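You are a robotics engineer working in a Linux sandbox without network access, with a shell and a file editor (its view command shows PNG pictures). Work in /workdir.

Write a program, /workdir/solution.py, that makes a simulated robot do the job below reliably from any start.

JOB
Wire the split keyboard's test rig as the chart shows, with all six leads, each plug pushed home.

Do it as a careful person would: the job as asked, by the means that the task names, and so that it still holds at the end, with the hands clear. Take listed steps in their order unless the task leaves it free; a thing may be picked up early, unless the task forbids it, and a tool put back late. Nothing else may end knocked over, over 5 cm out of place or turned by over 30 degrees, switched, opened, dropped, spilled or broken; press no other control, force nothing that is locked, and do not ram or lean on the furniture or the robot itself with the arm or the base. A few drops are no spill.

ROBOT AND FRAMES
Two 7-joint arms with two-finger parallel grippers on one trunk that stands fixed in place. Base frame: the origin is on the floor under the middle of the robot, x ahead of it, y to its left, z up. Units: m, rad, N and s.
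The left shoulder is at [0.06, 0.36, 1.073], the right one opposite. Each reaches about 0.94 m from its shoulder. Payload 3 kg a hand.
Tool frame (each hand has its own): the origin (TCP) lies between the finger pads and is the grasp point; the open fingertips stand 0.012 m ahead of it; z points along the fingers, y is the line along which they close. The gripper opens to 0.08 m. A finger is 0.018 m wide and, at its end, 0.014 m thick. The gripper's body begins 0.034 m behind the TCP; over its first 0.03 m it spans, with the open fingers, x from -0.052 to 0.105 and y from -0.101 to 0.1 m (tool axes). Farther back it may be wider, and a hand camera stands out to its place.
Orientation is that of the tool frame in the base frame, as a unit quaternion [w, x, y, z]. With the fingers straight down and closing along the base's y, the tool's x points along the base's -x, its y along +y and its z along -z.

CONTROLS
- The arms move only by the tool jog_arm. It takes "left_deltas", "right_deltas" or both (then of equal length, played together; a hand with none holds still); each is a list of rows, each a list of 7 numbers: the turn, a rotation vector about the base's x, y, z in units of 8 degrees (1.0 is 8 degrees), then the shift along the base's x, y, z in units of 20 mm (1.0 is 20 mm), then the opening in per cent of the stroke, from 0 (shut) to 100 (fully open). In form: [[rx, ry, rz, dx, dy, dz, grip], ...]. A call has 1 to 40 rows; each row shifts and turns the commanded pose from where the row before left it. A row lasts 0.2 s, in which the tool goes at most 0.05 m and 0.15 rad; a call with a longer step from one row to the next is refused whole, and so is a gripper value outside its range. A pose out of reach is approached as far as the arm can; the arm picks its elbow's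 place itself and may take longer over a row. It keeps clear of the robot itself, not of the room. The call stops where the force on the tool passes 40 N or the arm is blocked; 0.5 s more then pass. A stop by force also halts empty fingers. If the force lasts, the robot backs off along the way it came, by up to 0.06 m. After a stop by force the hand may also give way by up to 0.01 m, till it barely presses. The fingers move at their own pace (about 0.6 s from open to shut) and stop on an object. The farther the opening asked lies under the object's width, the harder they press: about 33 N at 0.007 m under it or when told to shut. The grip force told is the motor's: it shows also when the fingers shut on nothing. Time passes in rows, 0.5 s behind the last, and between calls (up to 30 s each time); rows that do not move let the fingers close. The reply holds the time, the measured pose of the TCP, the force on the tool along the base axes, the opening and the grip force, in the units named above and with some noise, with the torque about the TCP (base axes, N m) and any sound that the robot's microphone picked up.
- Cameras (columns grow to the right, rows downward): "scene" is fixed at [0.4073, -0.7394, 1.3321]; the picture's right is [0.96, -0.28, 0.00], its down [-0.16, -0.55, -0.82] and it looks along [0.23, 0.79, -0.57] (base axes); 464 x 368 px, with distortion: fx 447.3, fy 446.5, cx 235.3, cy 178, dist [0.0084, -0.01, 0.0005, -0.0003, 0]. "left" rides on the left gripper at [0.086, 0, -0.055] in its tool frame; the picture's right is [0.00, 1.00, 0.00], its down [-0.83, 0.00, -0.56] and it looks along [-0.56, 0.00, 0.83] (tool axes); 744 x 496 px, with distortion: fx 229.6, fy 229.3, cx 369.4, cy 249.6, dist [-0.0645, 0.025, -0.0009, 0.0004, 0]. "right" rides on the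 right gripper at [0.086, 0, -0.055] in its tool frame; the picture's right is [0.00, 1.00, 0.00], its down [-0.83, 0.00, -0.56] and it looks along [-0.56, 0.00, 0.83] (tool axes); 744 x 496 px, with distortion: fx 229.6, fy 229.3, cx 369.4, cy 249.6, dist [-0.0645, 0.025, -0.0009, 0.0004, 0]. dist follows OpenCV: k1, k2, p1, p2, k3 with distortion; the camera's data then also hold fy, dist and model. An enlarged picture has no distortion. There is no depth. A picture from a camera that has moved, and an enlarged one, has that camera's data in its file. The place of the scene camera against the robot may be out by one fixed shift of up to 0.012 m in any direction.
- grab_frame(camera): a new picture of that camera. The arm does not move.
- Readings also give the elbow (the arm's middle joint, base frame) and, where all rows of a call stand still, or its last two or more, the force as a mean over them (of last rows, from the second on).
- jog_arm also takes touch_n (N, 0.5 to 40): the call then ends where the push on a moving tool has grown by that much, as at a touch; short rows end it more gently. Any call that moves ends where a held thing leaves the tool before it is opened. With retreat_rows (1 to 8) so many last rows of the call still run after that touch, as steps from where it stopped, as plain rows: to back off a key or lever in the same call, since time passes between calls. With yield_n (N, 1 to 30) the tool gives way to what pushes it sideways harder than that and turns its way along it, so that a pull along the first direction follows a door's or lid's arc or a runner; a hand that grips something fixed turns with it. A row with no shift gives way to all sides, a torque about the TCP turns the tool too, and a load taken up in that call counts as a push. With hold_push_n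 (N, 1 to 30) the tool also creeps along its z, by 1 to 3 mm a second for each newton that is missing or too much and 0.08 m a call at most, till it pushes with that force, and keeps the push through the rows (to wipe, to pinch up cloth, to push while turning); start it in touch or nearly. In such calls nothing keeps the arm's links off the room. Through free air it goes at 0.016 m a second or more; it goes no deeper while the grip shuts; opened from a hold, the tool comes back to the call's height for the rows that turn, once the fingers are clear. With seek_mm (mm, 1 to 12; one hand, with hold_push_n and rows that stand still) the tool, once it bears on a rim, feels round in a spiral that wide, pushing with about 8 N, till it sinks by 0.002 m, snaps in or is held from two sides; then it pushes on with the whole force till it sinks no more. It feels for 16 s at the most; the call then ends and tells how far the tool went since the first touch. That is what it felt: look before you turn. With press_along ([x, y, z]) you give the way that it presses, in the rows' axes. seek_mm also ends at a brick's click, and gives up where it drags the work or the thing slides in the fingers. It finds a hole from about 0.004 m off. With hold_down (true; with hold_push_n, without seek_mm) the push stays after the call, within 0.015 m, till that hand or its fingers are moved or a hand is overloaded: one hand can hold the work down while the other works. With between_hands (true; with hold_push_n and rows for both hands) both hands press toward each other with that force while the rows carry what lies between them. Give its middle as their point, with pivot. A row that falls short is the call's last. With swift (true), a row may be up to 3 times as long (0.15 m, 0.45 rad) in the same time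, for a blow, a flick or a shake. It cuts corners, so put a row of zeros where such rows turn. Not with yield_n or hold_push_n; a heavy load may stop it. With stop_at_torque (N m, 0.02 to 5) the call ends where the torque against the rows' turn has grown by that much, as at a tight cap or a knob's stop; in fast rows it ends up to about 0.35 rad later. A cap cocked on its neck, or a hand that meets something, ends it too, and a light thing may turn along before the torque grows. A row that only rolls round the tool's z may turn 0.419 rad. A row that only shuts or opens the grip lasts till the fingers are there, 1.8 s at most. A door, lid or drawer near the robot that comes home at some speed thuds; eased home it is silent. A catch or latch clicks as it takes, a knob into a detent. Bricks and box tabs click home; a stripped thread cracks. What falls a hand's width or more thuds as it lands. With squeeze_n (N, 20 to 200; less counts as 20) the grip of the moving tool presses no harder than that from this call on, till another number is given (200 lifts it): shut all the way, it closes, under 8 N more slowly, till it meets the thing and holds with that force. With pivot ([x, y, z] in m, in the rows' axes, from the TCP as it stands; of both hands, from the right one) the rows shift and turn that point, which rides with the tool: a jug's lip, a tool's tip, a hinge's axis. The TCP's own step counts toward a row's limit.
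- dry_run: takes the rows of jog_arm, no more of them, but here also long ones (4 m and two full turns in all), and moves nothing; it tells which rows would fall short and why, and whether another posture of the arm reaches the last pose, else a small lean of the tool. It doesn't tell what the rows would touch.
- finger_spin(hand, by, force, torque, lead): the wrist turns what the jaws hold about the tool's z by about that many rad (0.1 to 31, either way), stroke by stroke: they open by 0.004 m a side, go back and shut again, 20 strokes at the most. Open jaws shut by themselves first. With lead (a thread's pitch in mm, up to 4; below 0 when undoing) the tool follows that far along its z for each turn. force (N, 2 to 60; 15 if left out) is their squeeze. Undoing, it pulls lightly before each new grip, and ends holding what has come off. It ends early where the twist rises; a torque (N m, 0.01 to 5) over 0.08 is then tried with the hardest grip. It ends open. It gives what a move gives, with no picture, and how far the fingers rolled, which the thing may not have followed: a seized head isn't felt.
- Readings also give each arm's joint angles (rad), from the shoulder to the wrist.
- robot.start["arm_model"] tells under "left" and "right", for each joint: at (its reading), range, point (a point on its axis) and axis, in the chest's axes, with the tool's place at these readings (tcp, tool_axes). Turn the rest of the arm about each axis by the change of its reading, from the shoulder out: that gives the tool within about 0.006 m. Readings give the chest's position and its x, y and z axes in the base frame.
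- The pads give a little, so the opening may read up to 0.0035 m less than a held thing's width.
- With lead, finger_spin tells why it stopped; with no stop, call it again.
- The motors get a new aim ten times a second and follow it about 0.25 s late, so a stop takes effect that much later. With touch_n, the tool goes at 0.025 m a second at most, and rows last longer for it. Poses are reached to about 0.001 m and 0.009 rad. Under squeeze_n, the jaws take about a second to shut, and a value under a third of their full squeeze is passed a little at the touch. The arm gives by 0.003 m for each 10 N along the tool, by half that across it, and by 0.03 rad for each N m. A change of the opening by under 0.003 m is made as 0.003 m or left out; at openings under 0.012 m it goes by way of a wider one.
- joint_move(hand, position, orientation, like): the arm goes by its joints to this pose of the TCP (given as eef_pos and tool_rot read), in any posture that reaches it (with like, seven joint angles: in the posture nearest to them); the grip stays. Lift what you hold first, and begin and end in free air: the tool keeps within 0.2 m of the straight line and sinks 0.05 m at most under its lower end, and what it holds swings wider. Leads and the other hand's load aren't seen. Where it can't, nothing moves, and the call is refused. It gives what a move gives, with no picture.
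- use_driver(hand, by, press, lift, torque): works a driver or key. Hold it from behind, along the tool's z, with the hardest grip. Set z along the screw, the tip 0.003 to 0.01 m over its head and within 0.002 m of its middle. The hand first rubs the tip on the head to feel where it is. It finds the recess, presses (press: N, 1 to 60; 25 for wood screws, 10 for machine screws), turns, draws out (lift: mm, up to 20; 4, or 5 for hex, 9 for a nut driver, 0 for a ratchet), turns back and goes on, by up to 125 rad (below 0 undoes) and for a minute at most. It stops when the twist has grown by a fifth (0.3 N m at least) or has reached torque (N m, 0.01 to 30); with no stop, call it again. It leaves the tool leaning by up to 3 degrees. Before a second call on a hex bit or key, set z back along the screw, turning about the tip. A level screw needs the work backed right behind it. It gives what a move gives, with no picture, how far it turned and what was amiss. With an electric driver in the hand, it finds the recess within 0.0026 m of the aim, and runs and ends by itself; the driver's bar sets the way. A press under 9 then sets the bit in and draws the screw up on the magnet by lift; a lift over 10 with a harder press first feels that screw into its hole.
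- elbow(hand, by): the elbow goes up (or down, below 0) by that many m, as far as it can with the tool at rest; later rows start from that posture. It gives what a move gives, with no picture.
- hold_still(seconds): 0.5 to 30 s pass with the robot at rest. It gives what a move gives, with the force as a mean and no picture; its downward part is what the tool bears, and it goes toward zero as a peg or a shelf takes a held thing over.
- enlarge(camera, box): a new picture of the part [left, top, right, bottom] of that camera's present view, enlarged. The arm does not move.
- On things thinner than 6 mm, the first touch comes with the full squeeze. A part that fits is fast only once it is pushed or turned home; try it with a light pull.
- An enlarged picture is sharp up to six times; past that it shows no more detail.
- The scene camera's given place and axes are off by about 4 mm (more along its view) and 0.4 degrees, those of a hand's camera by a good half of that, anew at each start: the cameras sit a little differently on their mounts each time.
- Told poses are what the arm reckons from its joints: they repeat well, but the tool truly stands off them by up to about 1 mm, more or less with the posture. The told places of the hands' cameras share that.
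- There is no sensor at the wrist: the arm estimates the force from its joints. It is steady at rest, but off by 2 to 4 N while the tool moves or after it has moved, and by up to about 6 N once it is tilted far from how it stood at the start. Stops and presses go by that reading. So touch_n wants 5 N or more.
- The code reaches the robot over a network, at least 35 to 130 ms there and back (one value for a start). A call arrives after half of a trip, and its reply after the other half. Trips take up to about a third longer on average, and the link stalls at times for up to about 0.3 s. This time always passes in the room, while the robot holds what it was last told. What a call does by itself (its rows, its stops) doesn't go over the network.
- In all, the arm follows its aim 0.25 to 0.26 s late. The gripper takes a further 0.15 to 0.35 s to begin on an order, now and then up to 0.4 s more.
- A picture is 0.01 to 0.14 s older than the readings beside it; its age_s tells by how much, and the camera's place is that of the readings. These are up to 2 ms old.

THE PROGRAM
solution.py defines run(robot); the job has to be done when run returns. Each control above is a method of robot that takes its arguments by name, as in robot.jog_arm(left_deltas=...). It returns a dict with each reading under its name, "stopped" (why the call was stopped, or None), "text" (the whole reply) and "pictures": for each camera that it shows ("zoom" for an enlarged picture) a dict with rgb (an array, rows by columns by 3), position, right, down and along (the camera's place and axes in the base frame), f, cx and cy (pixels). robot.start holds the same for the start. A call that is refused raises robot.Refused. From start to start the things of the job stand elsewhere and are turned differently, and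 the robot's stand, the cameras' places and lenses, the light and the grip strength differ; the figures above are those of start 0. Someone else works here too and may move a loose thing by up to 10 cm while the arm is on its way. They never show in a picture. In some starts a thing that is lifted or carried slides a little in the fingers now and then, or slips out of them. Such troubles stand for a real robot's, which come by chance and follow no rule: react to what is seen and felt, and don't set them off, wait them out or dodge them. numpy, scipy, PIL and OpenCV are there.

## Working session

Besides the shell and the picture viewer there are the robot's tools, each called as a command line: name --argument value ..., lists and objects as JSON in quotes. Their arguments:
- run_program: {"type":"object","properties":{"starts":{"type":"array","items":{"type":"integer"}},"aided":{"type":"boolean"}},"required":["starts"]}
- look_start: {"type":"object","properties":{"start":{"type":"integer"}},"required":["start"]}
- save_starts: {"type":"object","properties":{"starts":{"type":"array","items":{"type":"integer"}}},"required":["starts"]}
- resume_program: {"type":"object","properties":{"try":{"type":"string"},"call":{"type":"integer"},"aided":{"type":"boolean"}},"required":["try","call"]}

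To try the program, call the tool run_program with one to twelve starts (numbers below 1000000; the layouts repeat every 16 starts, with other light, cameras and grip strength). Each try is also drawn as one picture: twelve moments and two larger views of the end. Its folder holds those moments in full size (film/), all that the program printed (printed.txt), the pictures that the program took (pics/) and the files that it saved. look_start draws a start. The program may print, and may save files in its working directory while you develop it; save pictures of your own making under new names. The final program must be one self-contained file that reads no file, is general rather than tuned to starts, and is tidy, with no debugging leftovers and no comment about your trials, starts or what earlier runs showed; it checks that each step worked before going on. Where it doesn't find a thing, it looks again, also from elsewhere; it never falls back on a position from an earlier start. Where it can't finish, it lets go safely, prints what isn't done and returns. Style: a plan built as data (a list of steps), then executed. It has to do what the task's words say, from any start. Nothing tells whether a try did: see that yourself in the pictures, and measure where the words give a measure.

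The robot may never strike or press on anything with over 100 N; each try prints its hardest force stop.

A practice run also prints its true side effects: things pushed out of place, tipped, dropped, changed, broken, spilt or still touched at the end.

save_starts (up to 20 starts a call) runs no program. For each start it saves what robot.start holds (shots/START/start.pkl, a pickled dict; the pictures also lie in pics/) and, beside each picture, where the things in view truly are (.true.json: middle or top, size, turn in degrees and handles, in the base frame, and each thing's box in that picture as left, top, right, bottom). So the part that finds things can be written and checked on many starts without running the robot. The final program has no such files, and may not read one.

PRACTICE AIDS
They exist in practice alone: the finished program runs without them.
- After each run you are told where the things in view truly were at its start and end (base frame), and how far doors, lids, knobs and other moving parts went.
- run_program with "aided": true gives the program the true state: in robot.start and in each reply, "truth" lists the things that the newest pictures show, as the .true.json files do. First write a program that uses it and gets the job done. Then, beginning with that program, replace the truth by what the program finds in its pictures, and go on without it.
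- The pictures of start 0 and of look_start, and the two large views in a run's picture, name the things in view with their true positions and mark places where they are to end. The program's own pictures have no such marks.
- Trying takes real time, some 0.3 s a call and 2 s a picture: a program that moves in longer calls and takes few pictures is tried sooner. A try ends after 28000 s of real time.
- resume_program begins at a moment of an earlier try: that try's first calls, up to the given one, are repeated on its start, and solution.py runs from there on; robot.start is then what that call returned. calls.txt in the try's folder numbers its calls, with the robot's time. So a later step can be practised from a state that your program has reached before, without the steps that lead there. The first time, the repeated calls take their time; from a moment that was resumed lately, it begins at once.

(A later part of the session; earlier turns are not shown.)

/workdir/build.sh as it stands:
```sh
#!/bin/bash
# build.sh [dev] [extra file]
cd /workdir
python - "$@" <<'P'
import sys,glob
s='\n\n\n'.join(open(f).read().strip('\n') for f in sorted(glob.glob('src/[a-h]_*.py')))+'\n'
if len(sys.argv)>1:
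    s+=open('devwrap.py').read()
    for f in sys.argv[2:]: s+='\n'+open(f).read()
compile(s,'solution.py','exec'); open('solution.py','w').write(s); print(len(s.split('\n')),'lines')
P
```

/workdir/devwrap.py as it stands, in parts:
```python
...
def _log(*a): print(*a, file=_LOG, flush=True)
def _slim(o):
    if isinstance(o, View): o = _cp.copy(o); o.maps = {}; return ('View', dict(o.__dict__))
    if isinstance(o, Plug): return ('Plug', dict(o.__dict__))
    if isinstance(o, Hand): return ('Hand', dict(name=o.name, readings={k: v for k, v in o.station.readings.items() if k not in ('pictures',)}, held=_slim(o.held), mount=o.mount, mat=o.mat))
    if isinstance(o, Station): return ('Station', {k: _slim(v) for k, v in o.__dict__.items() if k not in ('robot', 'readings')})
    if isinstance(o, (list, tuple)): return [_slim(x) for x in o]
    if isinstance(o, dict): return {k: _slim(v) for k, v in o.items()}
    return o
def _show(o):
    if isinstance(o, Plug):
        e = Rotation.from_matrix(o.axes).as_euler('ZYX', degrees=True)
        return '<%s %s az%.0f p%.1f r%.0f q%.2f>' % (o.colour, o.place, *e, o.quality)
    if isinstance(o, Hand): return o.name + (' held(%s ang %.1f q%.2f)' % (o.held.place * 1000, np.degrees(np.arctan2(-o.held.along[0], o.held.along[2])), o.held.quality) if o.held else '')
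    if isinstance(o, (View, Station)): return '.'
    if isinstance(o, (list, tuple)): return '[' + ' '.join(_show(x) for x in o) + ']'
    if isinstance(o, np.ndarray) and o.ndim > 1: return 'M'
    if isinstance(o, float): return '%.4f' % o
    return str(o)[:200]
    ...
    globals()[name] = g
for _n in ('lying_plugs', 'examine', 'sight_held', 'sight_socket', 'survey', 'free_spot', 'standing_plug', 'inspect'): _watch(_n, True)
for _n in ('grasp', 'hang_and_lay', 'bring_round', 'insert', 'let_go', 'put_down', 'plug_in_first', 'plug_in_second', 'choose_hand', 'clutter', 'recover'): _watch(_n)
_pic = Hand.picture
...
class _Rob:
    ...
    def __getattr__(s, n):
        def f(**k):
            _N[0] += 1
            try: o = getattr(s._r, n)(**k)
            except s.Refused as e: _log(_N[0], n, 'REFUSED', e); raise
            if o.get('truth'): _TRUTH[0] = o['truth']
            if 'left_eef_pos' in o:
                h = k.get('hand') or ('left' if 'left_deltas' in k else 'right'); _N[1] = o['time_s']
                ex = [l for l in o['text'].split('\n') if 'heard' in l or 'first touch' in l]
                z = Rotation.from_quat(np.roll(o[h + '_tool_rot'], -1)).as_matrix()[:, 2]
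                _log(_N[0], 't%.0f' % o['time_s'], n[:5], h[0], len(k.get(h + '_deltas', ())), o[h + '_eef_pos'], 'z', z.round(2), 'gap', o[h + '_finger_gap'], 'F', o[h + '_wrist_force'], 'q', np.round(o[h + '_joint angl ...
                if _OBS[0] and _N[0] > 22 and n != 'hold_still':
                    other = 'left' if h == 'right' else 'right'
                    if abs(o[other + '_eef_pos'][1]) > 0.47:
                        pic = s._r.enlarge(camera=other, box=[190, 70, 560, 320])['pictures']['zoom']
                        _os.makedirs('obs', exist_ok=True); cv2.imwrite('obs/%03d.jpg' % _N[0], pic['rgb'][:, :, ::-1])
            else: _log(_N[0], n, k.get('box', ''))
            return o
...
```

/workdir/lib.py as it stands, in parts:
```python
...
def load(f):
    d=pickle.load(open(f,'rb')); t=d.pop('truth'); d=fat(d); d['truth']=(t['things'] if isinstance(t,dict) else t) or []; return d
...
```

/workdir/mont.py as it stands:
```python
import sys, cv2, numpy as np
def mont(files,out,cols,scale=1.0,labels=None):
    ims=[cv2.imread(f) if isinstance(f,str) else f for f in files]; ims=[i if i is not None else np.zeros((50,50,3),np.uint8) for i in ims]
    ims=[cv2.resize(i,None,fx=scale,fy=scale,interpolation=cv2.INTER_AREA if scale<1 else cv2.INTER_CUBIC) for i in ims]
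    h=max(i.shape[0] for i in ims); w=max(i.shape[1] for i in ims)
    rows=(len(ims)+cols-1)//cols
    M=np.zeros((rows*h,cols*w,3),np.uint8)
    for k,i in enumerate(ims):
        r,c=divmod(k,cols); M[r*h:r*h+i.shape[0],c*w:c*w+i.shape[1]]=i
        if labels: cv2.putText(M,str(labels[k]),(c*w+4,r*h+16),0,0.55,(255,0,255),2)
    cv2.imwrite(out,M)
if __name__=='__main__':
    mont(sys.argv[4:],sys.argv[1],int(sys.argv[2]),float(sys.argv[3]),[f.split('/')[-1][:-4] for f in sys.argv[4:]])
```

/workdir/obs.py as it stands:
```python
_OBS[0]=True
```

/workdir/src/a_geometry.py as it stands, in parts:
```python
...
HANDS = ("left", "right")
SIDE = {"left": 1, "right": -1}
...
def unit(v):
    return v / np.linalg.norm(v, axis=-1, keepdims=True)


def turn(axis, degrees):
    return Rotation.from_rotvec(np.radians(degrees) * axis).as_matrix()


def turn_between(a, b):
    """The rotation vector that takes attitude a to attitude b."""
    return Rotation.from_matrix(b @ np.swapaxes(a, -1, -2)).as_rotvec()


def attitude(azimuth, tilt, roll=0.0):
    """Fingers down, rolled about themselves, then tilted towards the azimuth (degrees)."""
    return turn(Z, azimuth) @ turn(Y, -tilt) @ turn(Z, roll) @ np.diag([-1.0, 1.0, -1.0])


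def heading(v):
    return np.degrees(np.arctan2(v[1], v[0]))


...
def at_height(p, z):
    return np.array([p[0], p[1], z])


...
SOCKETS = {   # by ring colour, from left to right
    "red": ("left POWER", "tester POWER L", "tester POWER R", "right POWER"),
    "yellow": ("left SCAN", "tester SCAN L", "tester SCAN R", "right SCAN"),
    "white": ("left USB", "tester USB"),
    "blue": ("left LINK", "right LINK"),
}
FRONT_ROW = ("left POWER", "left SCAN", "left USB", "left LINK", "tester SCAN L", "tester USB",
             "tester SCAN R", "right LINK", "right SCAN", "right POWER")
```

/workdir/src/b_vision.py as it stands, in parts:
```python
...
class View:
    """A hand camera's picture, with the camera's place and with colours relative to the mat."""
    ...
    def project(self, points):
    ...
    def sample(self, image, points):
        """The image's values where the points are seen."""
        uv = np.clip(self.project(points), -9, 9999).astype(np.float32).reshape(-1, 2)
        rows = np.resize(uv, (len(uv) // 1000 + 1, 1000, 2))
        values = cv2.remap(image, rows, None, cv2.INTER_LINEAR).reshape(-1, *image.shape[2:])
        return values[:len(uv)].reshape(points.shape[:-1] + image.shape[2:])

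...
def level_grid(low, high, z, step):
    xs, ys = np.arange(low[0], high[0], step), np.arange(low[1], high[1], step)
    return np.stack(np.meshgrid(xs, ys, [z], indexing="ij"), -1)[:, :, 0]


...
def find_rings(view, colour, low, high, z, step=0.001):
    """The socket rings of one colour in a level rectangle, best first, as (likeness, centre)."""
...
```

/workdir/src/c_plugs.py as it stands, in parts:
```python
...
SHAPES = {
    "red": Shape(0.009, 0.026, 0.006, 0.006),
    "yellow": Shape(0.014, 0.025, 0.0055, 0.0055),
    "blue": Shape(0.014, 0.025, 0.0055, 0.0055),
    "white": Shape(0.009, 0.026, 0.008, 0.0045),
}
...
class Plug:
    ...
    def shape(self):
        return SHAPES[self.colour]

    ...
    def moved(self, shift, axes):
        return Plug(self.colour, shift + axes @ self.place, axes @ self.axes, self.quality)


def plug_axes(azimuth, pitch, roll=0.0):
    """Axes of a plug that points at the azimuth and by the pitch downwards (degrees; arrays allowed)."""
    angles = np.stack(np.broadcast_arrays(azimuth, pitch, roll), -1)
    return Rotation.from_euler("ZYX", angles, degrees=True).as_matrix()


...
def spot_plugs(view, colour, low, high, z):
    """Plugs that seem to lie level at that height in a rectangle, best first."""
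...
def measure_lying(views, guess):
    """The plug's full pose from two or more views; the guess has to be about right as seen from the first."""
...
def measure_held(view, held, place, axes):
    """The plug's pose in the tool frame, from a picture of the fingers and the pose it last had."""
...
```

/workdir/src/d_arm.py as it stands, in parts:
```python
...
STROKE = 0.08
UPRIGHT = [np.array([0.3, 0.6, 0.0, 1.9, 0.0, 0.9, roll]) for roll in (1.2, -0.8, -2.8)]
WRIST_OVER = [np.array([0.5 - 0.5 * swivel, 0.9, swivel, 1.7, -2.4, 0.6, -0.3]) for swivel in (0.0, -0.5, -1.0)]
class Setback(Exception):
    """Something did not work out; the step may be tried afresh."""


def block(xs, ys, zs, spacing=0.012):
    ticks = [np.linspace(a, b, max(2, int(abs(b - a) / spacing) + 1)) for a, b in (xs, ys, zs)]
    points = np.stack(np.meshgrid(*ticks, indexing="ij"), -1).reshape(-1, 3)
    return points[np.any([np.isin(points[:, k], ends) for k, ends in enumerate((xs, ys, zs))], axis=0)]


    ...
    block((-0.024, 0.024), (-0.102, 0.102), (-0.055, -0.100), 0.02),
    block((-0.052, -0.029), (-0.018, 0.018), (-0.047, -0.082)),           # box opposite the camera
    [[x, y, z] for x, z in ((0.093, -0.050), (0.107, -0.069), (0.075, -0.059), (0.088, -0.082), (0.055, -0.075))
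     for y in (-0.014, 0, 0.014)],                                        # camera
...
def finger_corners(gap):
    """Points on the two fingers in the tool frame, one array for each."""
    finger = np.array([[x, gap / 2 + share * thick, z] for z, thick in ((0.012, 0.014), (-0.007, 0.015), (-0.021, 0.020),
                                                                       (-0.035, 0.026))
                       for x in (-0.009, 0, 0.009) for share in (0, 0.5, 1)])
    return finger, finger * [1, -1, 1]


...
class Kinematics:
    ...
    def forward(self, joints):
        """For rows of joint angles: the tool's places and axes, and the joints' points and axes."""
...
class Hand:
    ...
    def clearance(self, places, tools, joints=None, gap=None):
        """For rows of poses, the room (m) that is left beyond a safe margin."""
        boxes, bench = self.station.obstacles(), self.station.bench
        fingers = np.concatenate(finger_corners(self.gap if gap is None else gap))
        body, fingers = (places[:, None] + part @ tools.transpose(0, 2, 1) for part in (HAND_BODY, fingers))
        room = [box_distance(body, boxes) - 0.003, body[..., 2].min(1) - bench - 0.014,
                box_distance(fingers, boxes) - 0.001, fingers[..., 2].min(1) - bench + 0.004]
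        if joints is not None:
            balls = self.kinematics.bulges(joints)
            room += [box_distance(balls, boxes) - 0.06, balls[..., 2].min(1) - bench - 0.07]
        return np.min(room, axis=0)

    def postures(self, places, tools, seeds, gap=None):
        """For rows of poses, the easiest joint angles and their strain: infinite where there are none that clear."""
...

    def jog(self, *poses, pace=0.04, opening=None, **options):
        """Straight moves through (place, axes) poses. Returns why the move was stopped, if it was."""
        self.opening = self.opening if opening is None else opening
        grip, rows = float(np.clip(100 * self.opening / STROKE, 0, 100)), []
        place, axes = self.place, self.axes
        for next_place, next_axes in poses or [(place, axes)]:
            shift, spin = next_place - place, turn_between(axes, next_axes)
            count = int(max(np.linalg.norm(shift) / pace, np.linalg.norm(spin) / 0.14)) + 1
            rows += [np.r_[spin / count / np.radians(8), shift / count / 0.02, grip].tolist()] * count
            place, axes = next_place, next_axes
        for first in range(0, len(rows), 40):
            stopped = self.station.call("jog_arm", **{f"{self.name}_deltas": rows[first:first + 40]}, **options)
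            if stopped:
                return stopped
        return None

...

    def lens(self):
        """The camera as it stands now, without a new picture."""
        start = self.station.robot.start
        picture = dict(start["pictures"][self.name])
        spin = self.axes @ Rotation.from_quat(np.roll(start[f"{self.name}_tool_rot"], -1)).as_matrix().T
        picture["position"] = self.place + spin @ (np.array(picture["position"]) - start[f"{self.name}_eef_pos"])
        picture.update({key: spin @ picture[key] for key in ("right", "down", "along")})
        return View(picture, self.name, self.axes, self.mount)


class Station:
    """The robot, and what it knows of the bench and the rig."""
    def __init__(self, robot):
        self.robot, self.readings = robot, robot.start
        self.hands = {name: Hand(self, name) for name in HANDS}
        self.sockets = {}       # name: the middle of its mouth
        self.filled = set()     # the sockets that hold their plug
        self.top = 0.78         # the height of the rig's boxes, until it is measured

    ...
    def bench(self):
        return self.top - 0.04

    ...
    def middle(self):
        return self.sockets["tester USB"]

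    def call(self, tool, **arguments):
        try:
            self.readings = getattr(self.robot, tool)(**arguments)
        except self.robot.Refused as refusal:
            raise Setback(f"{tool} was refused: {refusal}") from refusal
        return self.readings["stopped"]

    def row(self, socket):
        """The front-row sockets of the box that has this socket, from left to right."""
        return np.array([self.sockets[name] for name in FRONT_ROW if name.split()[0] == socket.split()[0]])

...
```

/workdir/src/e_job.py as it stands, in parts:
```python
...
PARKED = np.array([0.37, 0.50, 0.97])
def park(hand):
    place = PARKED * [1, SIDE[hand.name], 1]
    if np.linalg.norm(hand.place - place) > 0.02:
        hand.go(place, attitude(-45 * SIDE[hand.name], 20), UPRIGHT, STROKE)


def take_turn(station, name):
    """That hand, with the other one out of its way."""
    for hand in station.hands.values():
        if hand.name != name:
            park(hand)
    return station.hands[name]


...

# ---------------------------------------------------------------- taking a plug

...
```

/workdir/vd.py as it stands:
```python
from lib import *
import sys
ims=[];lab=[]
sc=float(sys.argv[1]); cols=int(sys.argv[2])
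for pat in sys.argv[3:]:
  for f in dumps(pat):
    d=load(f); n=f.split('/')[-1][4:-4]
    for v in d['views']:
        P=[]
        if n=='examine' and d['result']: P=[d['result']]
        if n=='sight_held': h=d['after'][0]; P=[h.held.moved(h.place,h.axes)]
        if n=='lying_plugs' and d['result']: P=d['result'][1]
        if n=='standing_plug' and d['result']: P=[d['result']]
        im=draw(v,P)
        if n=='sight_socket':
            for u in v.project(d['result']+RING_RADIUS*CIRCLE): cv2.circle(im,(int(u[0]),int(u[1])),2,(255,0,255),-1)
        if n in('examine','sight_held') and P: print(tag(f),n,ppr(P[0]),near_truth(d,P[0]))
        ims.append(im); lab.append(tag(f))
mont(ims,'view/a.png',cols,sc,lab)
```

View /workdir/view/a.png

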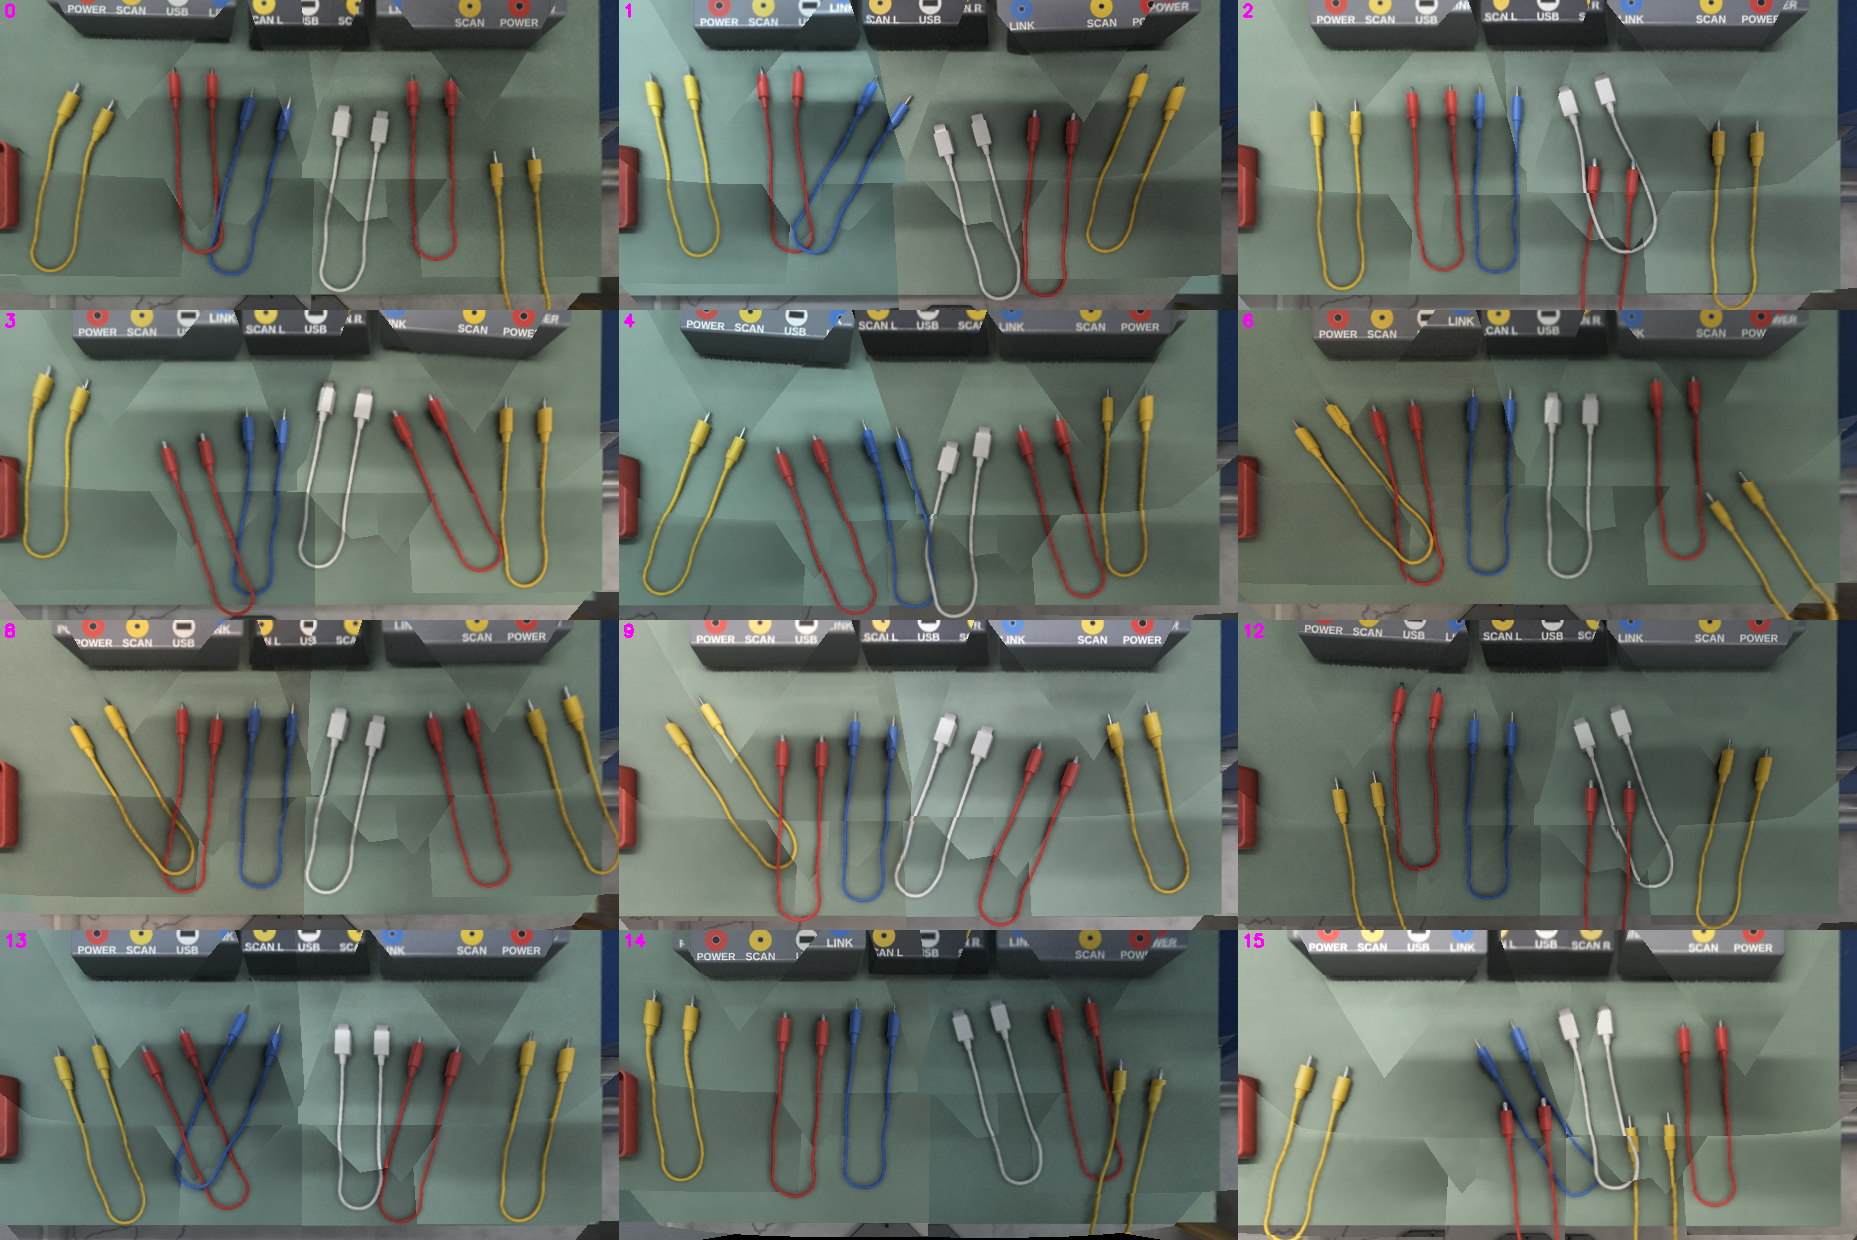

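```bash
cd /workdir && mkdir -p old && cp -r src old/src_009 && sed -i 's/\[a-e\]_/[a-h]_/' lib.py && python - <<'E'
import re
s=open('src/d_arm.py').read()
s=s.replace("""    block((-0.052, -0.029), (-0.018, 0.018), (-0.047, -0.082)),           # box opposite the camera
""","""    block((-0.052, -0.029), (-0.018, 0.018), (-0.044, -0.082)),           # box opposite the camera
    [[x, 0, -0.044] for x in np.arange(-0.049, -0.03, 0.003)],
""")
a=s.index('    def jog(self'); b=s.index('    def lens(self')
s=s[:a]+'''    def reaches(self, place, axes, seeds, gap=None):
        return np.isfinite(self.postures(place[None], axes[None], seeds, gap)[1][0])

    def jog(self, *poses, pace=0.04, opening=None, **options):
        """Straight moves through (place, axes) poses, at one pace (m a row) or one each. Returns what stopped them."""
        self.opening = self.opening if opening is None else opening
        grip, rows = float(np.clip(100 * self.opening / STROKE, 0, 100)), []
        place, axes = self.place, self.axes
        poses = poses or [(place, axes)]
        for (next_place, next_axes), step in zip(poses, np.resize(pace, len(poses))):
            shift, spin = next_place - place, turn_between(axes, next_axes)
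            count = int(max(np.linalg.norm(shift) / step, np.linalg.norm(spin) / 0.14)) + 1
            rows += [np.r_[spin / count / np.radians(8), shift / count / 0.02, grip].tolist()] * count
            place, axes = next_place, next_axes
        for first in range(0, len(rows), 40):
            stopped = self.station.call("jog_arm", **{f"{self.name}_deltas": rows[first:first + 40]}, **options)
            if stopped:
                return stopped
        return None

    def glide(self, *poses, **options):
        """A jog through free air that has to arrive."""
        self.confirm(self.jog(*poses, **options), poses[-1][0])

    def move_joints(self, place, axes, joints):
        """One joint move; says whether the robot accepted it."""
        try:
            stopped = self.station.call("joint_move", hand=self.name, position=place.tolist(), like=joints.tolist(),
                                        orientation=np.roll(Rotation.from_matrix(axes).as_quat(), 1).tolist())
        except Refusal:
            return False
        self.confirm(stopped, place)
        return True

    def swing(self, place, axes, seeds):
        """A move by the joints: in two halves if it is refused whole, and higher up if the way is not clear."""
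        start, start_axes = self.place, self.axes
        for rise in (0, 0.07, 0.15):
            height = max(start[2], place[2]) + rise
            begin, end = (at_height(start, height), at_height(place, height)) if rise else (start, place)
            (first,), (first_strain,) = self.postures(begin[None], start_axes[None], [self.joints])
            (last,), (last_strain,) = self.postures(end[None], axes[None], seeds)
            if np.isinf(last_strain) or (rise and np.isinf(first_strain)):
                continue
            path = np.linspace(first if rise else self.joints, last, 17)[1:]
            places, tools = self.kinematics.forward(path)[:2]
            if self.clearance(places, tools, path).min() < 0.004:
                continue
            if rise:
                self.glide((begin, start_axes))
            if self.move_joints(end, axes, last) or \\
                    self.move_joints(places[7], tools[7], path[7]) and self.move_joints(end, axes, last):
                if rise:
                    self.glide((place, axes))
                return
            start, start_axes = self.place, self.axes
        raise Setback(f"the {self.name} arm has no clear way")

    def go(self, place, axes, seeds, opening=None):
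        """To a pose in free air: straight if the arm can keep its posture, else by the joints."""
        shares = np.linspace(0, 1, 9)[1:, None]
        places = self.place + shares * (place - self.place)
        tools = Rotation.from_rotvec(shares * turn_between(self.axes, axes)).as_matrix() @ self.axes
        joints, strain = self.postures(places, tools, [self.joints], opening)
        same_wrist = (joints[-1, 4] > -1.2) == (seeds[0][4] > -1.2)
        if strain.max() < 1.0 and same_wrist and abs(np.diff(np.r_[[self.joints], joints], axis=0)).max() < 0.4:
            self.glide((place, axes), opening=opening)
            return
        self.swing(place, axes, seeds)
        if opening is not None and abs(opening - self.opening) > 0.001:
            self.jog(opening=opening)

    def confirm(self, stopped, place):
        if self.held and self.gap < 0.005:
            self.held = None
            raise Setback("the plug slipped out of the fingers")
        if stopped or np.linalg.norm(self.place - place) > 0.01:
            raise Setback(f"the {self.name} arm fell short: {stopped}")

    def picture(self, around=None, size=0.045):
        """The camera's whole view, or an enlargement of what lies within the size of the point."""
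        self.station.settle()
        if around is None:
            picture = self.station.robot.grab_frame(camera=self.name)["pictures"][self.name]
        else:
            lens = self.lens()
            uv = lens.project(around + size * np.r_[np.eye(3), -np.eye(3)])
            limit = np.array(lens.rgb.shape[1::-1])
            low = np.clip(uv.min(0), 0, limit - 40)
            high = np.clip(uv.max(0), low + 40, limit)
            box = [int(v) for v in np.r_[low, high]]
            picture = self.station.robot.enlarge(camera=self.name, box=box)["pictures"]["zoom"]
        return View(picture, self.name, self.axes, self.mount, self.mat)

'''+s[b:]
s=s.replace('''    """Something did not work out; the step may be tried afresh."""
''','''    """Something did not work out; the step may be tried afresh."""


class Refusal(Setback):
    """The robot refused a call, and nothing moved."""
''')
s=s.replace('''            raise Setback(f"{tool} was refused: {refusal}") from refusal
        return self.readings["stopped"]
''','''            raise Refusal(f"{tool} was refused: {refusal}") from refusal
        self.at_rest = tool == "hold_still"
        return self.readings["stopped"]

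    def settle(self):
        if not self.at_rest:
            self.call("hold_still", seconds=0.5)
''')
s=s.replace('''        self.top = 0.78 ''','''        self.at_rest = True
        self.top = 0.78 ''')
open('src/d_arm.py','w').write(s)
s=open('src/e_job.py').read()
s=s[:s.index('# ---------------------------------------------------------------- taking a plug')]
s=s.replace('attitude(-45 * SIDE[hand.name], 20)','attitude(-45 * SIDE[hand.name], 45)')
open('src/e_survey.py','w').write(s.rstrip()+'\n')
E
rm src/e_job.py
cat > src/f_pick.py <<'E'
# ---------------------------------------------------------------- taking a plug

GRIP_BACK = 0.0175   # the grip, behind the body's front
GRIP_DEPTH = 0.0085  # the plug's axis, ahead of the TCP
CORD_HEIGHT = 0.004


@dataclass
class Lead:
    colour: str
    ends: tuple                 # its two sockets
    laid: np.ndarray = None     # where a plug of it was last laid down

    def anchor(self, station):
        """The mouth of the socket that already holds this lead, if there is one."""
        return next((station.sockets[end] for end in self.ends if end in station.filled), None)


def grip_angles(socket, anchored):
    """Between fingers and plug, best first. Over the back row the hand has to slope; over a rising cord it must not."""
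    if socket not in FRONT_ROW:
        return 63, 66, 69
    return (75, 79, 70) if anchored else (72, 76, 68)


def nominal_hold(colour, angle):
    along = turn(Y, -angle) @ Z
    place = GRIP_DEPTH * Z + along * (GRIP_BACK - SHAPES[colour].body / 2)
    return Plug(colour, place, np.c_[along, Y, np.cross(along, Y)])


def plugging_attitude(hand, held, socket, sunk=1.0):
    """The hand's attitude that sets the held plug upright in the socket, with its joint angles and their strain."""
    station = hand.station
    first, last = station.row(socket)[[0, -1]]
    swings = np.array([0, 6, -6, 12, -12, 18, -18] if held.is_round else [0, 2, -2, 4, -4])
    along = unit(held.along * [1, 0, 1])
    across = Y if held.is_round else unit(held.axes[:, 1] - along * (along @ held.axes[:, 1]))
    tools = plug_axes(heading(first - last) + 90 + swings, 90) @ np.array([along, across, np.cross(along, across)])
    places = station.sockets[socket] - sunk * held.shape.pin * Z - tools @ held.tip
    joints, strain = hand.postures(places, tools, WRIST_OVER, 2 * held.shape.wide + 0.008)
    strain += abs(swings) / 30
    best = strain.argmin()
    return tools[best], joints[best], strain[best]


def choose_hand(station, lead, socket, spot):
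    """The hand that most easily reaches both the socket and the plug's place."""
    hold = nominal_hold(lead.colour, grip_angles(socket, lead.anchor(station) is not None)[0])

    def effort(hand):
        reach = hand.postures(at_height(spot, station.top + 0.06)[None], attitude(0, 15)[None], UPRIGHT, 0.02)[1][0]
        parked = abs(hand.place[1]) > PARKED[1] - 0.02
        return plugging_attitude(hand, hold, socket)[2] + reach + 0.15 * parked - SIDE[hand.name] * spot[1]

    return take_turn(station, min(station.hands.values(), key=effort).name)


def cord_cover(view, points, colours=SOCKETS):
    return np.max([view.sample(view.colour(name), points) for name in colours], axis=0)


def elbow_room(view, plug, bench):
    """How far to both sides of the plug's body the bench is bare of cords."""
    along, across = unit(plug.along * [1, 1, 0]), unit(np.cross(Z, plug.along))
    ahead, aside = np.meshgrid(np.linspace(-0.015, 0.005, 21), np.arange(0.0025, 0.028, 0.001))
    cover = 0
    for sign in (-1, 1):
        edge = at_height(plug.place, bench + CORD_HEIGHT / 2) + sign * plug.shape.wide * across
        cover += cord_cover(view, edge + ahead[..., None] * along + sign * aside[..., None] * across).mean(1)
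    return aside[np.argmax(np.r_[cover[:-1] > 0.15, True]), 0]


def look_down(hand, y, azimuth):
    """A picture of the bench in front of the rig."""
    x, _, top = hand.station.middle
    tilt, ahead = (-10, -0.16) if azimuth == 0 else (0, -0.15)
    hand.go(np.array([x + ahead, y, top + 0.13]), attitude(azimuth, tilt), UPRIGHT, STROKE)
    return hand.picture()


def loose_plugs(view, station, colour):
    x, y, _ = station.middle
    low, high = max(view.place[1] - 0.25, y - 0.32), min(view.place[1] + 0.25, y + 0.32)
    plugs = spot_plugs(view, colour, (x - 0.31, low), (x - 0.01, high), station.bench + SHAPES[colour].thin)
    return [plug for plug in plugs if plug.quality > 0.72]


def find_plug(station, lead, socket):
    """Looks for the plug that is to go into the socket. Returns a rough pose, and the view of the bench."""
    anchor, (x, y, _) = lead.anchor(station), station.middle
    between = np.mean([station.sockets[end][1] for end in lead.ends])
    spot = np.array([x - 0.12, between, station.bench]) if lead.laid is None else lead.laid
    hand = choose_hand(station, lead, socket, spot)
    facing = 0 if anchor is None else 180
    for shift, azimuth in ((0, facing), (0, 180 - facing), (0.12, 0), (-0.12, 0), (0.24, 0), (-0.24, 0)):
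        if abs(spot[1] + shift - y) > 0.3:
            continue
        view = look_down(hand, spot[1] + shift, azimuth)
        plugs = loose_plugs(view, station, lead.colour)
        if anchor is not None:
            plugs = [plug for plug in plugs if np.linalg.norm(plug.place - anchor) < 0.36]
        if plugs:
            break
    else:
        raise Setback(f"no loose {lead.colour} plug was found")
    if anchor is not None:
        return min(plugs, key=lambda p: np.linalg.norm(p.place - spot) - 0.06 * p.along @ unit(p.place - anchor)), view
    if lead.laid is None:
        spot = max(plugs, key=lambda plug: (between - y) * plug.place[1]).place
    nearest = min(plugs, key=lambda plug: np.linalg.norm(plug.place - spot))
    pair = [plug for plug in plugs if np.linalg.norm(plug.place - nearest.place) < 0.07]
    towards = np.sign(between - station.sockets[socket][1])
    return max(pair, key=lambda p: min(elbow_room(view, p, station.bench), 0.023) + 0.02 * towards * p.place[1]), view


def examine(hand, guess):
    """Measures a lying plug from two sides. Returns it, and the view from most nearly above."""
    station, axes, views = hand.station, attitude(heading(guess.along), 8), []
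    ahead = min(0.06, (station.middle[0] - 0.06 - guess.place[0]) / max(guess.along[0], 0.01))
    over = guess.place + max(ahead, 0) * guess.along + 0.09 * Z
    inward = axes[:, 1] * np.sign(axes[:, 1] @ (station.middle - 0.2 * X - over))
    for aside in (0.07, -0.005):
        hand.go(over + aside * inward, axes, UPRIGHT, STROKE)
        views.insert(0, hand.picture(guess.place, 0.045))
    seen = spot_plugs(views[0], guess.colour, guess.place - 0.035, guess.place + 0.035, guess.place[2])
    if not seen:
        raise Setback("the plug is no longer where it was seen")
    plug = measure_lying(views, min(seen, key=lambda p: np.linalg.norm(p.place - guess.place) - 0.03 * p.quality))
    if plug.quality < 0.35:
        raise Setback("the plug could not be measured")
    return plug, views[0]


def lowest_fingertip(place, axes, gap):
    return (place + np.concatenate(finger_corners(gap)) @ axes.T)[:, 2].min()


def grasp_pose(station, plug, angle):
    """The hand's pose for gripping a lying plug, with the camera on the cord's side."""
    across = unit(np.cross(Z, plug.along))
    fingers = np.cos(np.radians(angle)) * plug.along + np.sin(np.radians(angle)) * np.cross(across, plug.along)
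    axes = np.c_[np.cross(across, fingers), across, fingers]
    place = plug.place + plug.along * (plug.shape.body / 2 - GRIP_BACK) - GRIP_DEPTH * fingers
    return place + Z * max(station.bench - 0.0005 - lowest_fingertip(place, axes, 0.02), 0), axes


def close_on(hand, plug, place, axes, opening):
    """Comes down gently around the plug and shuts the fingers."""
    hand.go(place + 0.06 * Z, axes, UPRIGHT, opening)
    hand.glide((place + 0.018 * Z, axes), pace=0.015)
    hand.jog((place + 0.004 * Z, axes), (place, axes), pace=(0.004, 0.001), touch_n=7)
    if hand.place[2] > place[2] + 0.0035:
        raise Setback("the fingers came down on something")
    hand.jog(opening=0)
    if hand.gap < 0.005:
        raise Setback("the fingers missed the plug")
    held = plug.moved(-hand.axes.T @ hand.place, hand.axes.T)
    along = unit(held.along * [1, 0, 1])
    hand.held = Plug(plug.colour, held.place * [1, 0, 1], np.c_[along, Y, np.cross(along, Y)])


def free_spot(view, station, colour, wished):
    """Where near the wished place a plug can lie clear of the other leads."""
    grid = level_grid(wished - [0.08, 0.1, 0], wished + [0.08, 0.1, 0], station.bench + CORD_HEIGHT / 2, 0.002)
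    cover = cord_cover(view, grid, [name for name in SOCKETS if name != colour])
    offset = grid - station.middle
    off_bench = (abs(offset[..., 0] + 0.145) > 0.085) | (abs(offset[..., 1]) > 0.25)
    cost = cv2.GaussianBlur(cover, (0, 0), 11) + 20 * (((grid - wished) * [1.6, 1, 0]) ** 2).sum(-1) + off_bench
    return grid.reshape(-1, 3)[cost.argmin()]


def lay_down(hand, lead, view=None):
    """Lays the held plug on a free part of the bench, so that it can be gripped for plugging in."""
    station, anchor, held = hand.station, lead.anchor(hand.station), hand.held
    x, y, top = station.middle
    if anchor is None:
        wished = np.array([x - 0.09, np.clip(hand.place[1], y - 0.2, y + 0.2), station.bench])
    else:
        wished = np.array([x - 0.19, anchor[1] + np.clip(hand.place[1] - anchor[1], -0.13, 0.13), station.bench])
    spot = wished if view is None else free_spot(view, station, lead.colour, wished)
    azimuth = heading(spot - anchor) if anchor is not None else 0 if abs(hand.axes[0, 0] + 1) < 1.3 else 180
    axes = attitude(azimuth + 180 * (held.along[0] > 0), np.clip(np.degrees(np.arcsin(held.along[2])), 0, 25))
    place = at_height(spot, station.bench + 0.014)
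    height = max(hand.place[2], top + 0.07)
    hand.glide((at_height(hand.place, height), hand.axes), (at_height(place, height), hand.axes), pace=0.02)
    hand.go(at_height(place, height), axes, UPRIGHT)
    hand.glide((place + 0.03 * Z, axes), pace=0.02)
    hand.jog((place + 0.006 * Z, axes), pace=0.003, touch_n=7)
    lead.laid = spot
    let_go(hand)


def let_go(hand):
    """Opens the fingers a little and draws them back, clear of the rig."""
    station, width, hand.held = hand.station, hand.gap, None
    hand.jog(opening=min(max(width, 0.011) + 0.01, STROKE))
    back = hand.place - 0.035 * hand.axes[:, 2]
    if hand.axes[2, 2] < -0.7:
        hand.jog((back, hand.axes), (at_height(back, max(back[2], station.top + 0.06)), hand.axes), pace=(0.012, 0.03))
    else:
        away = np.array([min(back[0], station.middle[0] - 0.11), back[1], station.top + 0.07])
        hand.jog((back, hand.axes), (away, hand.axes), (away + 0.07 * Z, hand.axes), pace=(0.012, 0.025, 0.035))


def shift_plug(hand, lead, plug, view):
    """Moves a plug that lies awkwardly to a better place; the fingertips stay above the cords around it."""
    place = plug.place - (GRIP_DEPTH - 0.001) * -Z
    place[2] = max(place[2], hand.station.bench + CORD_HEIGHT + 0.0115)
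    opening = 2 * plug.shape.wide + 0.008
    for azimuth in (0, 180):
        axes = attitude(heading(plug.along) + azimuth, 0)
        if hand.reaches(place, axes, UPRIGHT, opening):
            close_on(hand, plug, place, axes, opening)
            lay_down(hand, lead, view)
            return
    raise Setback("there is no room to grip the plug")


def topple(hand, plug):
    """Pushes a flat plug that stands on its edge over onto its face."""
    axes = attitude(heading(plug.along), 0)
    aside = axes[:, 1] * np.sign(axes[:, 1] @ (hand.station.middle - 0.17 * X - plug.place))
    start = at_height(plug.place - 0.027 * aside, hand.station.bench + 0.023)
    hand.go(start + 0.05 * Z, axes, UPRIGHT, 0)
    end = start + 0.022 * aside
    hand.jog((start, axes), (end, axes), pace=0.005, touch_n=8)
    hand.glide((end + 0.07 * Z, axes), pace=0.02)


def pick_up(station, lead, socket):
    """Grips the plug for this socket, first making it lie well if it does not. Returns the hand."""
    for _ in range(4):
        guess, bench_view = find_plug(station, lead, socket)
        hand = choose_hand(station, lead, socket, guess.place)
        plug, view = examine(hand, guess)
        if not plug.is_round and abs(plug.axes[2, 2]) < 0.6:
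            topple(hand, plug)
            continue
        room = elbow_room(view, plug, station.bench)
        opening = 2 * (plug.shape.wide + np.clip(room - 0.016, 0.004, 0.009))
        for angle in grip_angles(socket, lead.anchor(station) is not None) * (room > 0.018):
            place, axes = grasp_pose(station, plug, angle)
            if hand.reaches(place, axes, UPRIGHT, opening) and \
                    np.isfinite(plugging_attitude(hand, nominal_hold(lead.colour, angle), socket)[2]):
                close_on(hand, plug, place, axes, opening)
                if abs(hand.gap - (2 * plug.shape.wide - 0.001)) > 0.0018:
                    raise Setback("the fingers do not hold the plug squarely")
                return hand
        shift_plug(hand, lead, plug, bench_view)
    raise Setback("the plug could not be made to lie well")
E
sed -i 's/    place = plug.place - (GRIP_DEPTH - 0.001) \* -Z/    place = plug.place + (GRIP_DEPTH - 0.001) * Z/; s/ \* (room > 0.018):/ if room > 0.018 else ():/' src/f_pick.py
cat > src/g_insert.py <<'E'
# ---------------------------------------------------------------- carrying and plugging in

def upright_attitude(hand, socket):
    """The hand's attitude and joint angles for starting the held plug in the socket."""
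    for sunk in (1.0, 0.3):
        tool, joints, strain = plugging_attitude(hand, hand.held, socket, sunk)
        if np.isfinite(strain):
            return tool, joints, sunk == 1.0
    raise Setback("the plug sits too crooked for its socket")


def hang_and_lay(hand, lead, socket):
    """Lifts the whole lead free and lays its other plug down again, pointing away from the socket."""
    station, axes, mouth = hand.station, hand.axes, hand.station.sockets[socket]
    towards = np.sign(sum(station.sockets[end][1] - mouth[1] for end in lead.ends))
    wished = np.array([station.middle[0] - 0.2, mouth[1] + 0.13 * towards, station.bench])
    above = at_height(wished, station.bench + 0.42)
    hand.glide((hand.place + 0.03 * Z, axes), (at_height(0.5 * (hand.place + above), station.bench + 0.2), axes),
               (above, axes), pace=(0.012, 0.022, 0.03))
    landing = free_spot(hand.picture(), station, lead.colour, wished)
    tool = upright_attitude(hand, socket)[0]
    away = unit((mouth - landing) * [1, 1, 0])
    above = at_height(landing - 0.045 * X - 0.02 * away, above[2])
    hand.swing(above, attitude(180, 10), UPRIGHT[-1:])
    hand.swing(above - 0.02 * Z, tool, WRIST_OVER)
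    lead.laid = landing
    hand.glide(*[(at_height(above + ahead * away, station.bench + height), tool)
                 for ahead, height in ((0, 0.33), (0.05, 0.27), (0.14, 0.15))], pace=0.015)


def bring_round(hand, socket):
    """Lifts a plug whose lead is already plugged in at its other end, and sets it upright."""
    station = hand.station
    place = np.array([station.middle[0] - 0.12, hand.place[1], station.top + 0.1])
    hand.glide((hand.place + 0.03 * Z, hand.axes), (place, hand.axes), pace=(0.012, 0.022))
    tool, joints, _ = upright_attitude(hand, socket)
    if hand.axes[0, 0] < 0.7:
        hand.swing(place, attitude(180, 10), UPRIGHT[-1:])
    hand.swing(place, tool, [joints])


def sight_held(hand):
    """Measures how the plug sits between the fingers now."""
    view = hand.picture(hand.place + hand.axes @ hand.held.place, 0.025)
    plug = measure_held(view, hand.held, hand.place, hand.axes)
    if plug.quality < 0.3:
        raise Setback("the plug was not made out between the fingers")
    hand.held = plug


def sight_socket(hand, socket):
    """The socket's place as this camera sees it now, judged from all the rings around it."""
    sockets, known = hand.station.sockets, hand.station.sockets[socket]
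    view, offsets = hand.picture(known, 0.06), []
    for colour, names in SOCKETS.items():
        for name in names:
            if np.linalg.norm(sockets[name] - known) < 0.06 and name not in hand.station.filled:
                rings = find_rings(view, colour, sockets[name] - 0.017, sockets[name] + 0.017, known[2], 0.0005)
                offsets += [centre - sockets[name] for likeness, centre in rings[:1] if likeness > 0.8]
    return known + np.median(offsets, axis=0) if offsets else known


def press(hand, force, **options):
    """Presses the held plug straight down. Says whether it was heard to snap home."""
    hand.station.call("jog_arm", hold_push_n=force, press_along=[0, 0, -1], **options,
                      **{f"{hand.name}_deltas": [[0] * 7] * (3 if options else 8)})
    return "snap" in hand.station.readings["text"]


def insert(hand, socket):
    """Starts the plug in the socket by feel and pushes it home."""
    station = hand.station
    for _ in range(3):
        tool = upright_attitude(hand, socket)[0]
        hover = station.sockets[socket] + [-0.035, 0, 0.025] - tool @ hand.held.tip
        height = np.clip(hand.place[2], hover[2], hover[2] + 0.06)
        hand.glide((at_height(hover, height), tool), (hover, tool), pace=0.02)
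        sight_held(hand)
        tool, _, room_to_finish = upright_attitude(hand, socket)
        touch = sight_socket(hand, socket) - tool @ hand.held.tip
        hand.glide((touch + 0.016 * Z, tool), (touch + 0.003 * Z, tool), pace=(0.01, 0.004))
        home = press(hand, 28 if room_to_finish else 9, seek_mm=5)
        if not home and hand.place[2] < touch[2] - 0.003:
            if not room_to_finish:
                grip, steeper = hand.held.place, hand.axes @ turn(Y, -7)
                hand.jog((hand.place + (hand.axes - steeper) @ grip, steeper), pace=0.001)
            home = press(hand, 30)
        if home:
            station.filled.add(socket)
            return
        hand.glide((at_height(hand.place, touch[2] + 0.02), hand.axes), pace=0.006)
    raise Setback("the plug did not go home")


def plug_in(station, lead, socket):
    hand = pick_up(station, lead, socket)
    if lead.anchor(station) is None:
        hang_and_lay(hand, lead, socket)
    else:
        bring_round(hand, socket)
    insert(hand, socket)
    let_go(hand)
E
cat > src/h_plan.py <<'E'
# ---------------------------------------------------------------- the plan

CHART = (("red", "tester POWER L", "left POWER"),       # the back row first, while it can be reached
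         ("red", "tester POWER R", "right POWER"),
         ("white", "tester USB", "left USB"),
         ("yellow", "tester SCAN L", "left SCAN"),
         ("yellow", "tester SCAN R", "right SCAN"),
         ("blue", "left LINK", "right LINK"))

Step = namedtuple("Step", "title action arguments")


def clear_hands(station):
    for hand in station.hands.values():
        park(hand)


def make_plan():
    plan = [Step("find the rig", survey, ())]
    for colour, *ends in CHART:
        lead = Lead(colour, tuple(ends))
        plan += [Step(f"plug the {colour} lead into {end}", plug_in, (lead, end)) for end in ends]
    return plan + [Step("clear the hands", clear_hands, ())]


def recover(station, step):
    """After a setback: lays down what is held and brings the hands up."""
    for hand in station.hands.values():
        try:
            if hand.held:
                lay_down(hand, step.arguments[0])
        except Setback as setback:
            print(f"laying the plug down: {setback}")
        if hand.opening < 0.005 or hand.place[2] < station.top + 0.04:
            let_go(hand)


def carry_out(station, step, attempts=3):
    for _ in range(attempts):
        try:
            step.action(station, *step.arguments)
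            return True
        except Setback as setback:
            print(f"{step.title}: {setback}")
            recover(station, step)
    return False


def run(robot):
    station = Station(robot)
    undone = [step.title for step in make_plan() if not carry_out(station, step)]
    print("Not done: " + "; ".join(undone) if undone else "All six leads are plugged in.")
E
python - <<'E'
s=open('/workdir/devwrap.py').read()
s=s.replace("('lying_plugs', 'examine', 'sight_held', 'sight_socket', 'survey', 'free_spot', 'standing_plug', 'inspect')","('find_plug', 'examine', 'sight_held', 'sight_socket', 'survey', 'free_spot', 'inspect')")
s=s.replace("('grasp', 'hang_and_lay', 'bring_round', 'insert', 'let_go', 'put_down', 'plug_in_first', 'plug_in_second', 'choose_hand', 'clutter', 'recover')","('close_on', 'hang_and_lay', 'bring_round', 'insert', 'let_go', 'lay_down', 'plug_in', 'loose_plugs', 'elbow_room', 'recover', 'shift_plug', 'topple')")
s=s.replace("    if isinstance(o, (list, tuple)): return [_slim(x) for x in o]","    if isinstance(o, Lead): return dict(o.__dict__)\n    if isinstance(o, (list, tuple)): return [_slim(x) for x in o]")
s=s.replace("    if isinstance(o, (View, Station)): return '.'","    if isinstance(o, (View, Station)): return '.'\n    if isinstance(o, Lead): return o.colour")
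s=s.replace("                _log(_N[0], 't%.0f'","                if n != 'hold_still': _log(_N[0], 't%.0f'")
s=s.replace("_N[0] > 22","_N[0] > 30")
open('/workdir/devwrap.py','w').write(s)
E
cat > t6.py <<'E'
from lib import *
C=pickle.load(open('calib.pkl','rb'))
class R: pass
print(np.round(plug_axes(180,90)@nominal_hold('red',72).axes.T-attitude(0,72,180),3))
for s in (19,17,28):
    r=R(); r.start=pickle.load(open(f'shots/{s%16}/start.pkl','rb')); st=Station(r); st.sockets=C[s][1]; st.top=st.middle[2]
    print(s,st.middle)
    for h in HANDS:
      for k in (0,1,2):
        o=[]
        for c,a,b in CHART:
            for n in (a,b):
                t,j,e=plugging_attitude(st.hands[h],nominal_hold(c,grip_angles(n,n==b)[k]),n); o.append('%.1f/%d'%(e,heading(t[:,2])))
        print('  ',h,k,*o)
E
python t6.py
```

```text
[[ 0. -0. -0.]
 [ 0.  0. -0.]
 [-0.  0. -0.]]
19 [ 0.7907 -0.1096  0.7796]
   left 0 0.4/0 0.1/0 inf/0 inf/-4 0.0/0 0.0/0 0.0/0 0.0/0 0.6/-6 inf/-4 0.0/0 inf/-4
   left 1 0.4/0 0.1/0 inf/0 inf/-4 0.0/0 0.0/0 0.0/0 0.0/0 0.6/-6 inf/-4 0.0/0 inf/-4
   left 2 inf/0 0.1/0 inf/0 inf/-4 0.0/0 0.0/0 0.0/0 0.0/0 0.7/-6 inf/-4 0.0/0 inf/-4
   right 0 0.0/0 0.0/0 0.0/0 0.5/-16 0.1/0 0.0/0 0.0/0 0.0/0 0.2/-6 0.4/-16 0.0/0 0.2/-10
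   right 1 0.0/0 0.0/0 0.0/0 0.5/-16 0.1/0 0.0/0 0.0/0 0.0/0 0.2/-6 0.4/-10 0.0/0 0.2/-4
   right 2 inf/0 0.0/0 inf/0 0.5/-16 0.0/0 0.0/0 0.0/0 0.0/0 0.2/-6 0.4/-16 0.0/0 0.2/-10
17 [0.7913 0.09   0.7804]
   left 0 0.0/0 0.6/18 0.0/0 0.2/2 0.0/0 0.5/4 0.2/0 0.5/12 0.0/0 0.0/2 0.3/6 0.0/2
   left 1 0.0/0 0.6/12 0.0/0 0.3/2 0.0/0 0.4/4 0.1/0 0.5/12 0.0/0 0.0/2 0.3/6 0.0/2
   left 2 inf/0 0.6/18 inf/0 0.2/2 0.0/0 0.6/4 0.1/0 0.5/12 0.0/0 0.0/2 0.3/6 0.0/2
   right 0 inf/0 inf/0 0.1/0 0.2/-3 0.0/0 inf/0 0.2/0 inf/0 0.0/0 0.1/2 inf/0 0.0/2
   right 1 inf/0 inf/0 0.1/0 0.2/2 0.0/0 inf/0 0.1/0 inf/0 0.0/0 0.1/2 inf/0 0.0/2
   right 2 inf/0 inf/0 inf/0 0.2/-3 0.0/0 inf/0 0.2/0 inf/0 0.0/0 0.1/2 inf/0 0.0/2
28 [ 0.7414 -0.1108  0.7787]
   left 0 0.0/0 0.2/2 0.1/0 inf/0 0.0/0 0.0/-3 0.0/0 0.1/-3 0.0/0 inf/0 0.0/-3 0.6/-5
   left 1 0.0/0 0.2/-3 0.1/0 inf/0 0.0/0 0.0/-3 0.0/0 0.1/-3 0.0/0 inf/0 0.0/-3 0.6/-5
   left 2 inf/0 0.2/2 inf/0 inf/0 0.0/0 0.0/-3 0.0/0 0.1/-3 0.0/0 inf/0 0.0/-3 0.6/-5
   right 0 0.0/0 0.0/-3 0.1/0 0.7/-17 0.1/0 0.0/-3 0.0/0 0.0/-3 0.2/-5 0.6/-11 0.0/-3 0.4/-5
   right 1 0.0/0 0.0/-3 0.1/0 0.7/-17 0.1/0 0.0/-3 0.0/0 0.0/-3 0.2/-5 0.5/-11 0.0/-3 0.3/-5
   right 2 inf/0 0.0/-3 inf/0 0.7/-17 0.1/0 0.0/-3 0.0/0 0.0/-3 0.2/-5 0.6/-17 0.0/-3 0.4/-11
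```

```bash
cd /workdir && sed -i 's/room = \[box_distance(body, boxes) - 0.003,/room = [box_distance(body, boxes) - 0.0015,/' src/d_arm.py && sed -i "s/if _OBS\[0\] and _N\[0\] > 30 and n != 'hold_still':/if _OBS[0] and _N[0] > 30 and n != 'hold_still' and o[h + '_finger_gap'] < 0.06:/" devwrap.py && sed -i "s/if n=='examine' and d\['result'\]: P=\[d\['result'\]\]/if n=='examine' and d['result']: P=[d['result'][0]]/; s/if n=='lying_plugs' and d\['result'\]: P=d\['result'\]\[1\]/if n=='find_plug' and d['result']: P=[d['result'][0]]/" vd.py && ./build.sh dev obs.py && python -m pyflakes solution.py 2>&1 | head
```

```text
1261 lines
python3.13: No module named pyflakes
```

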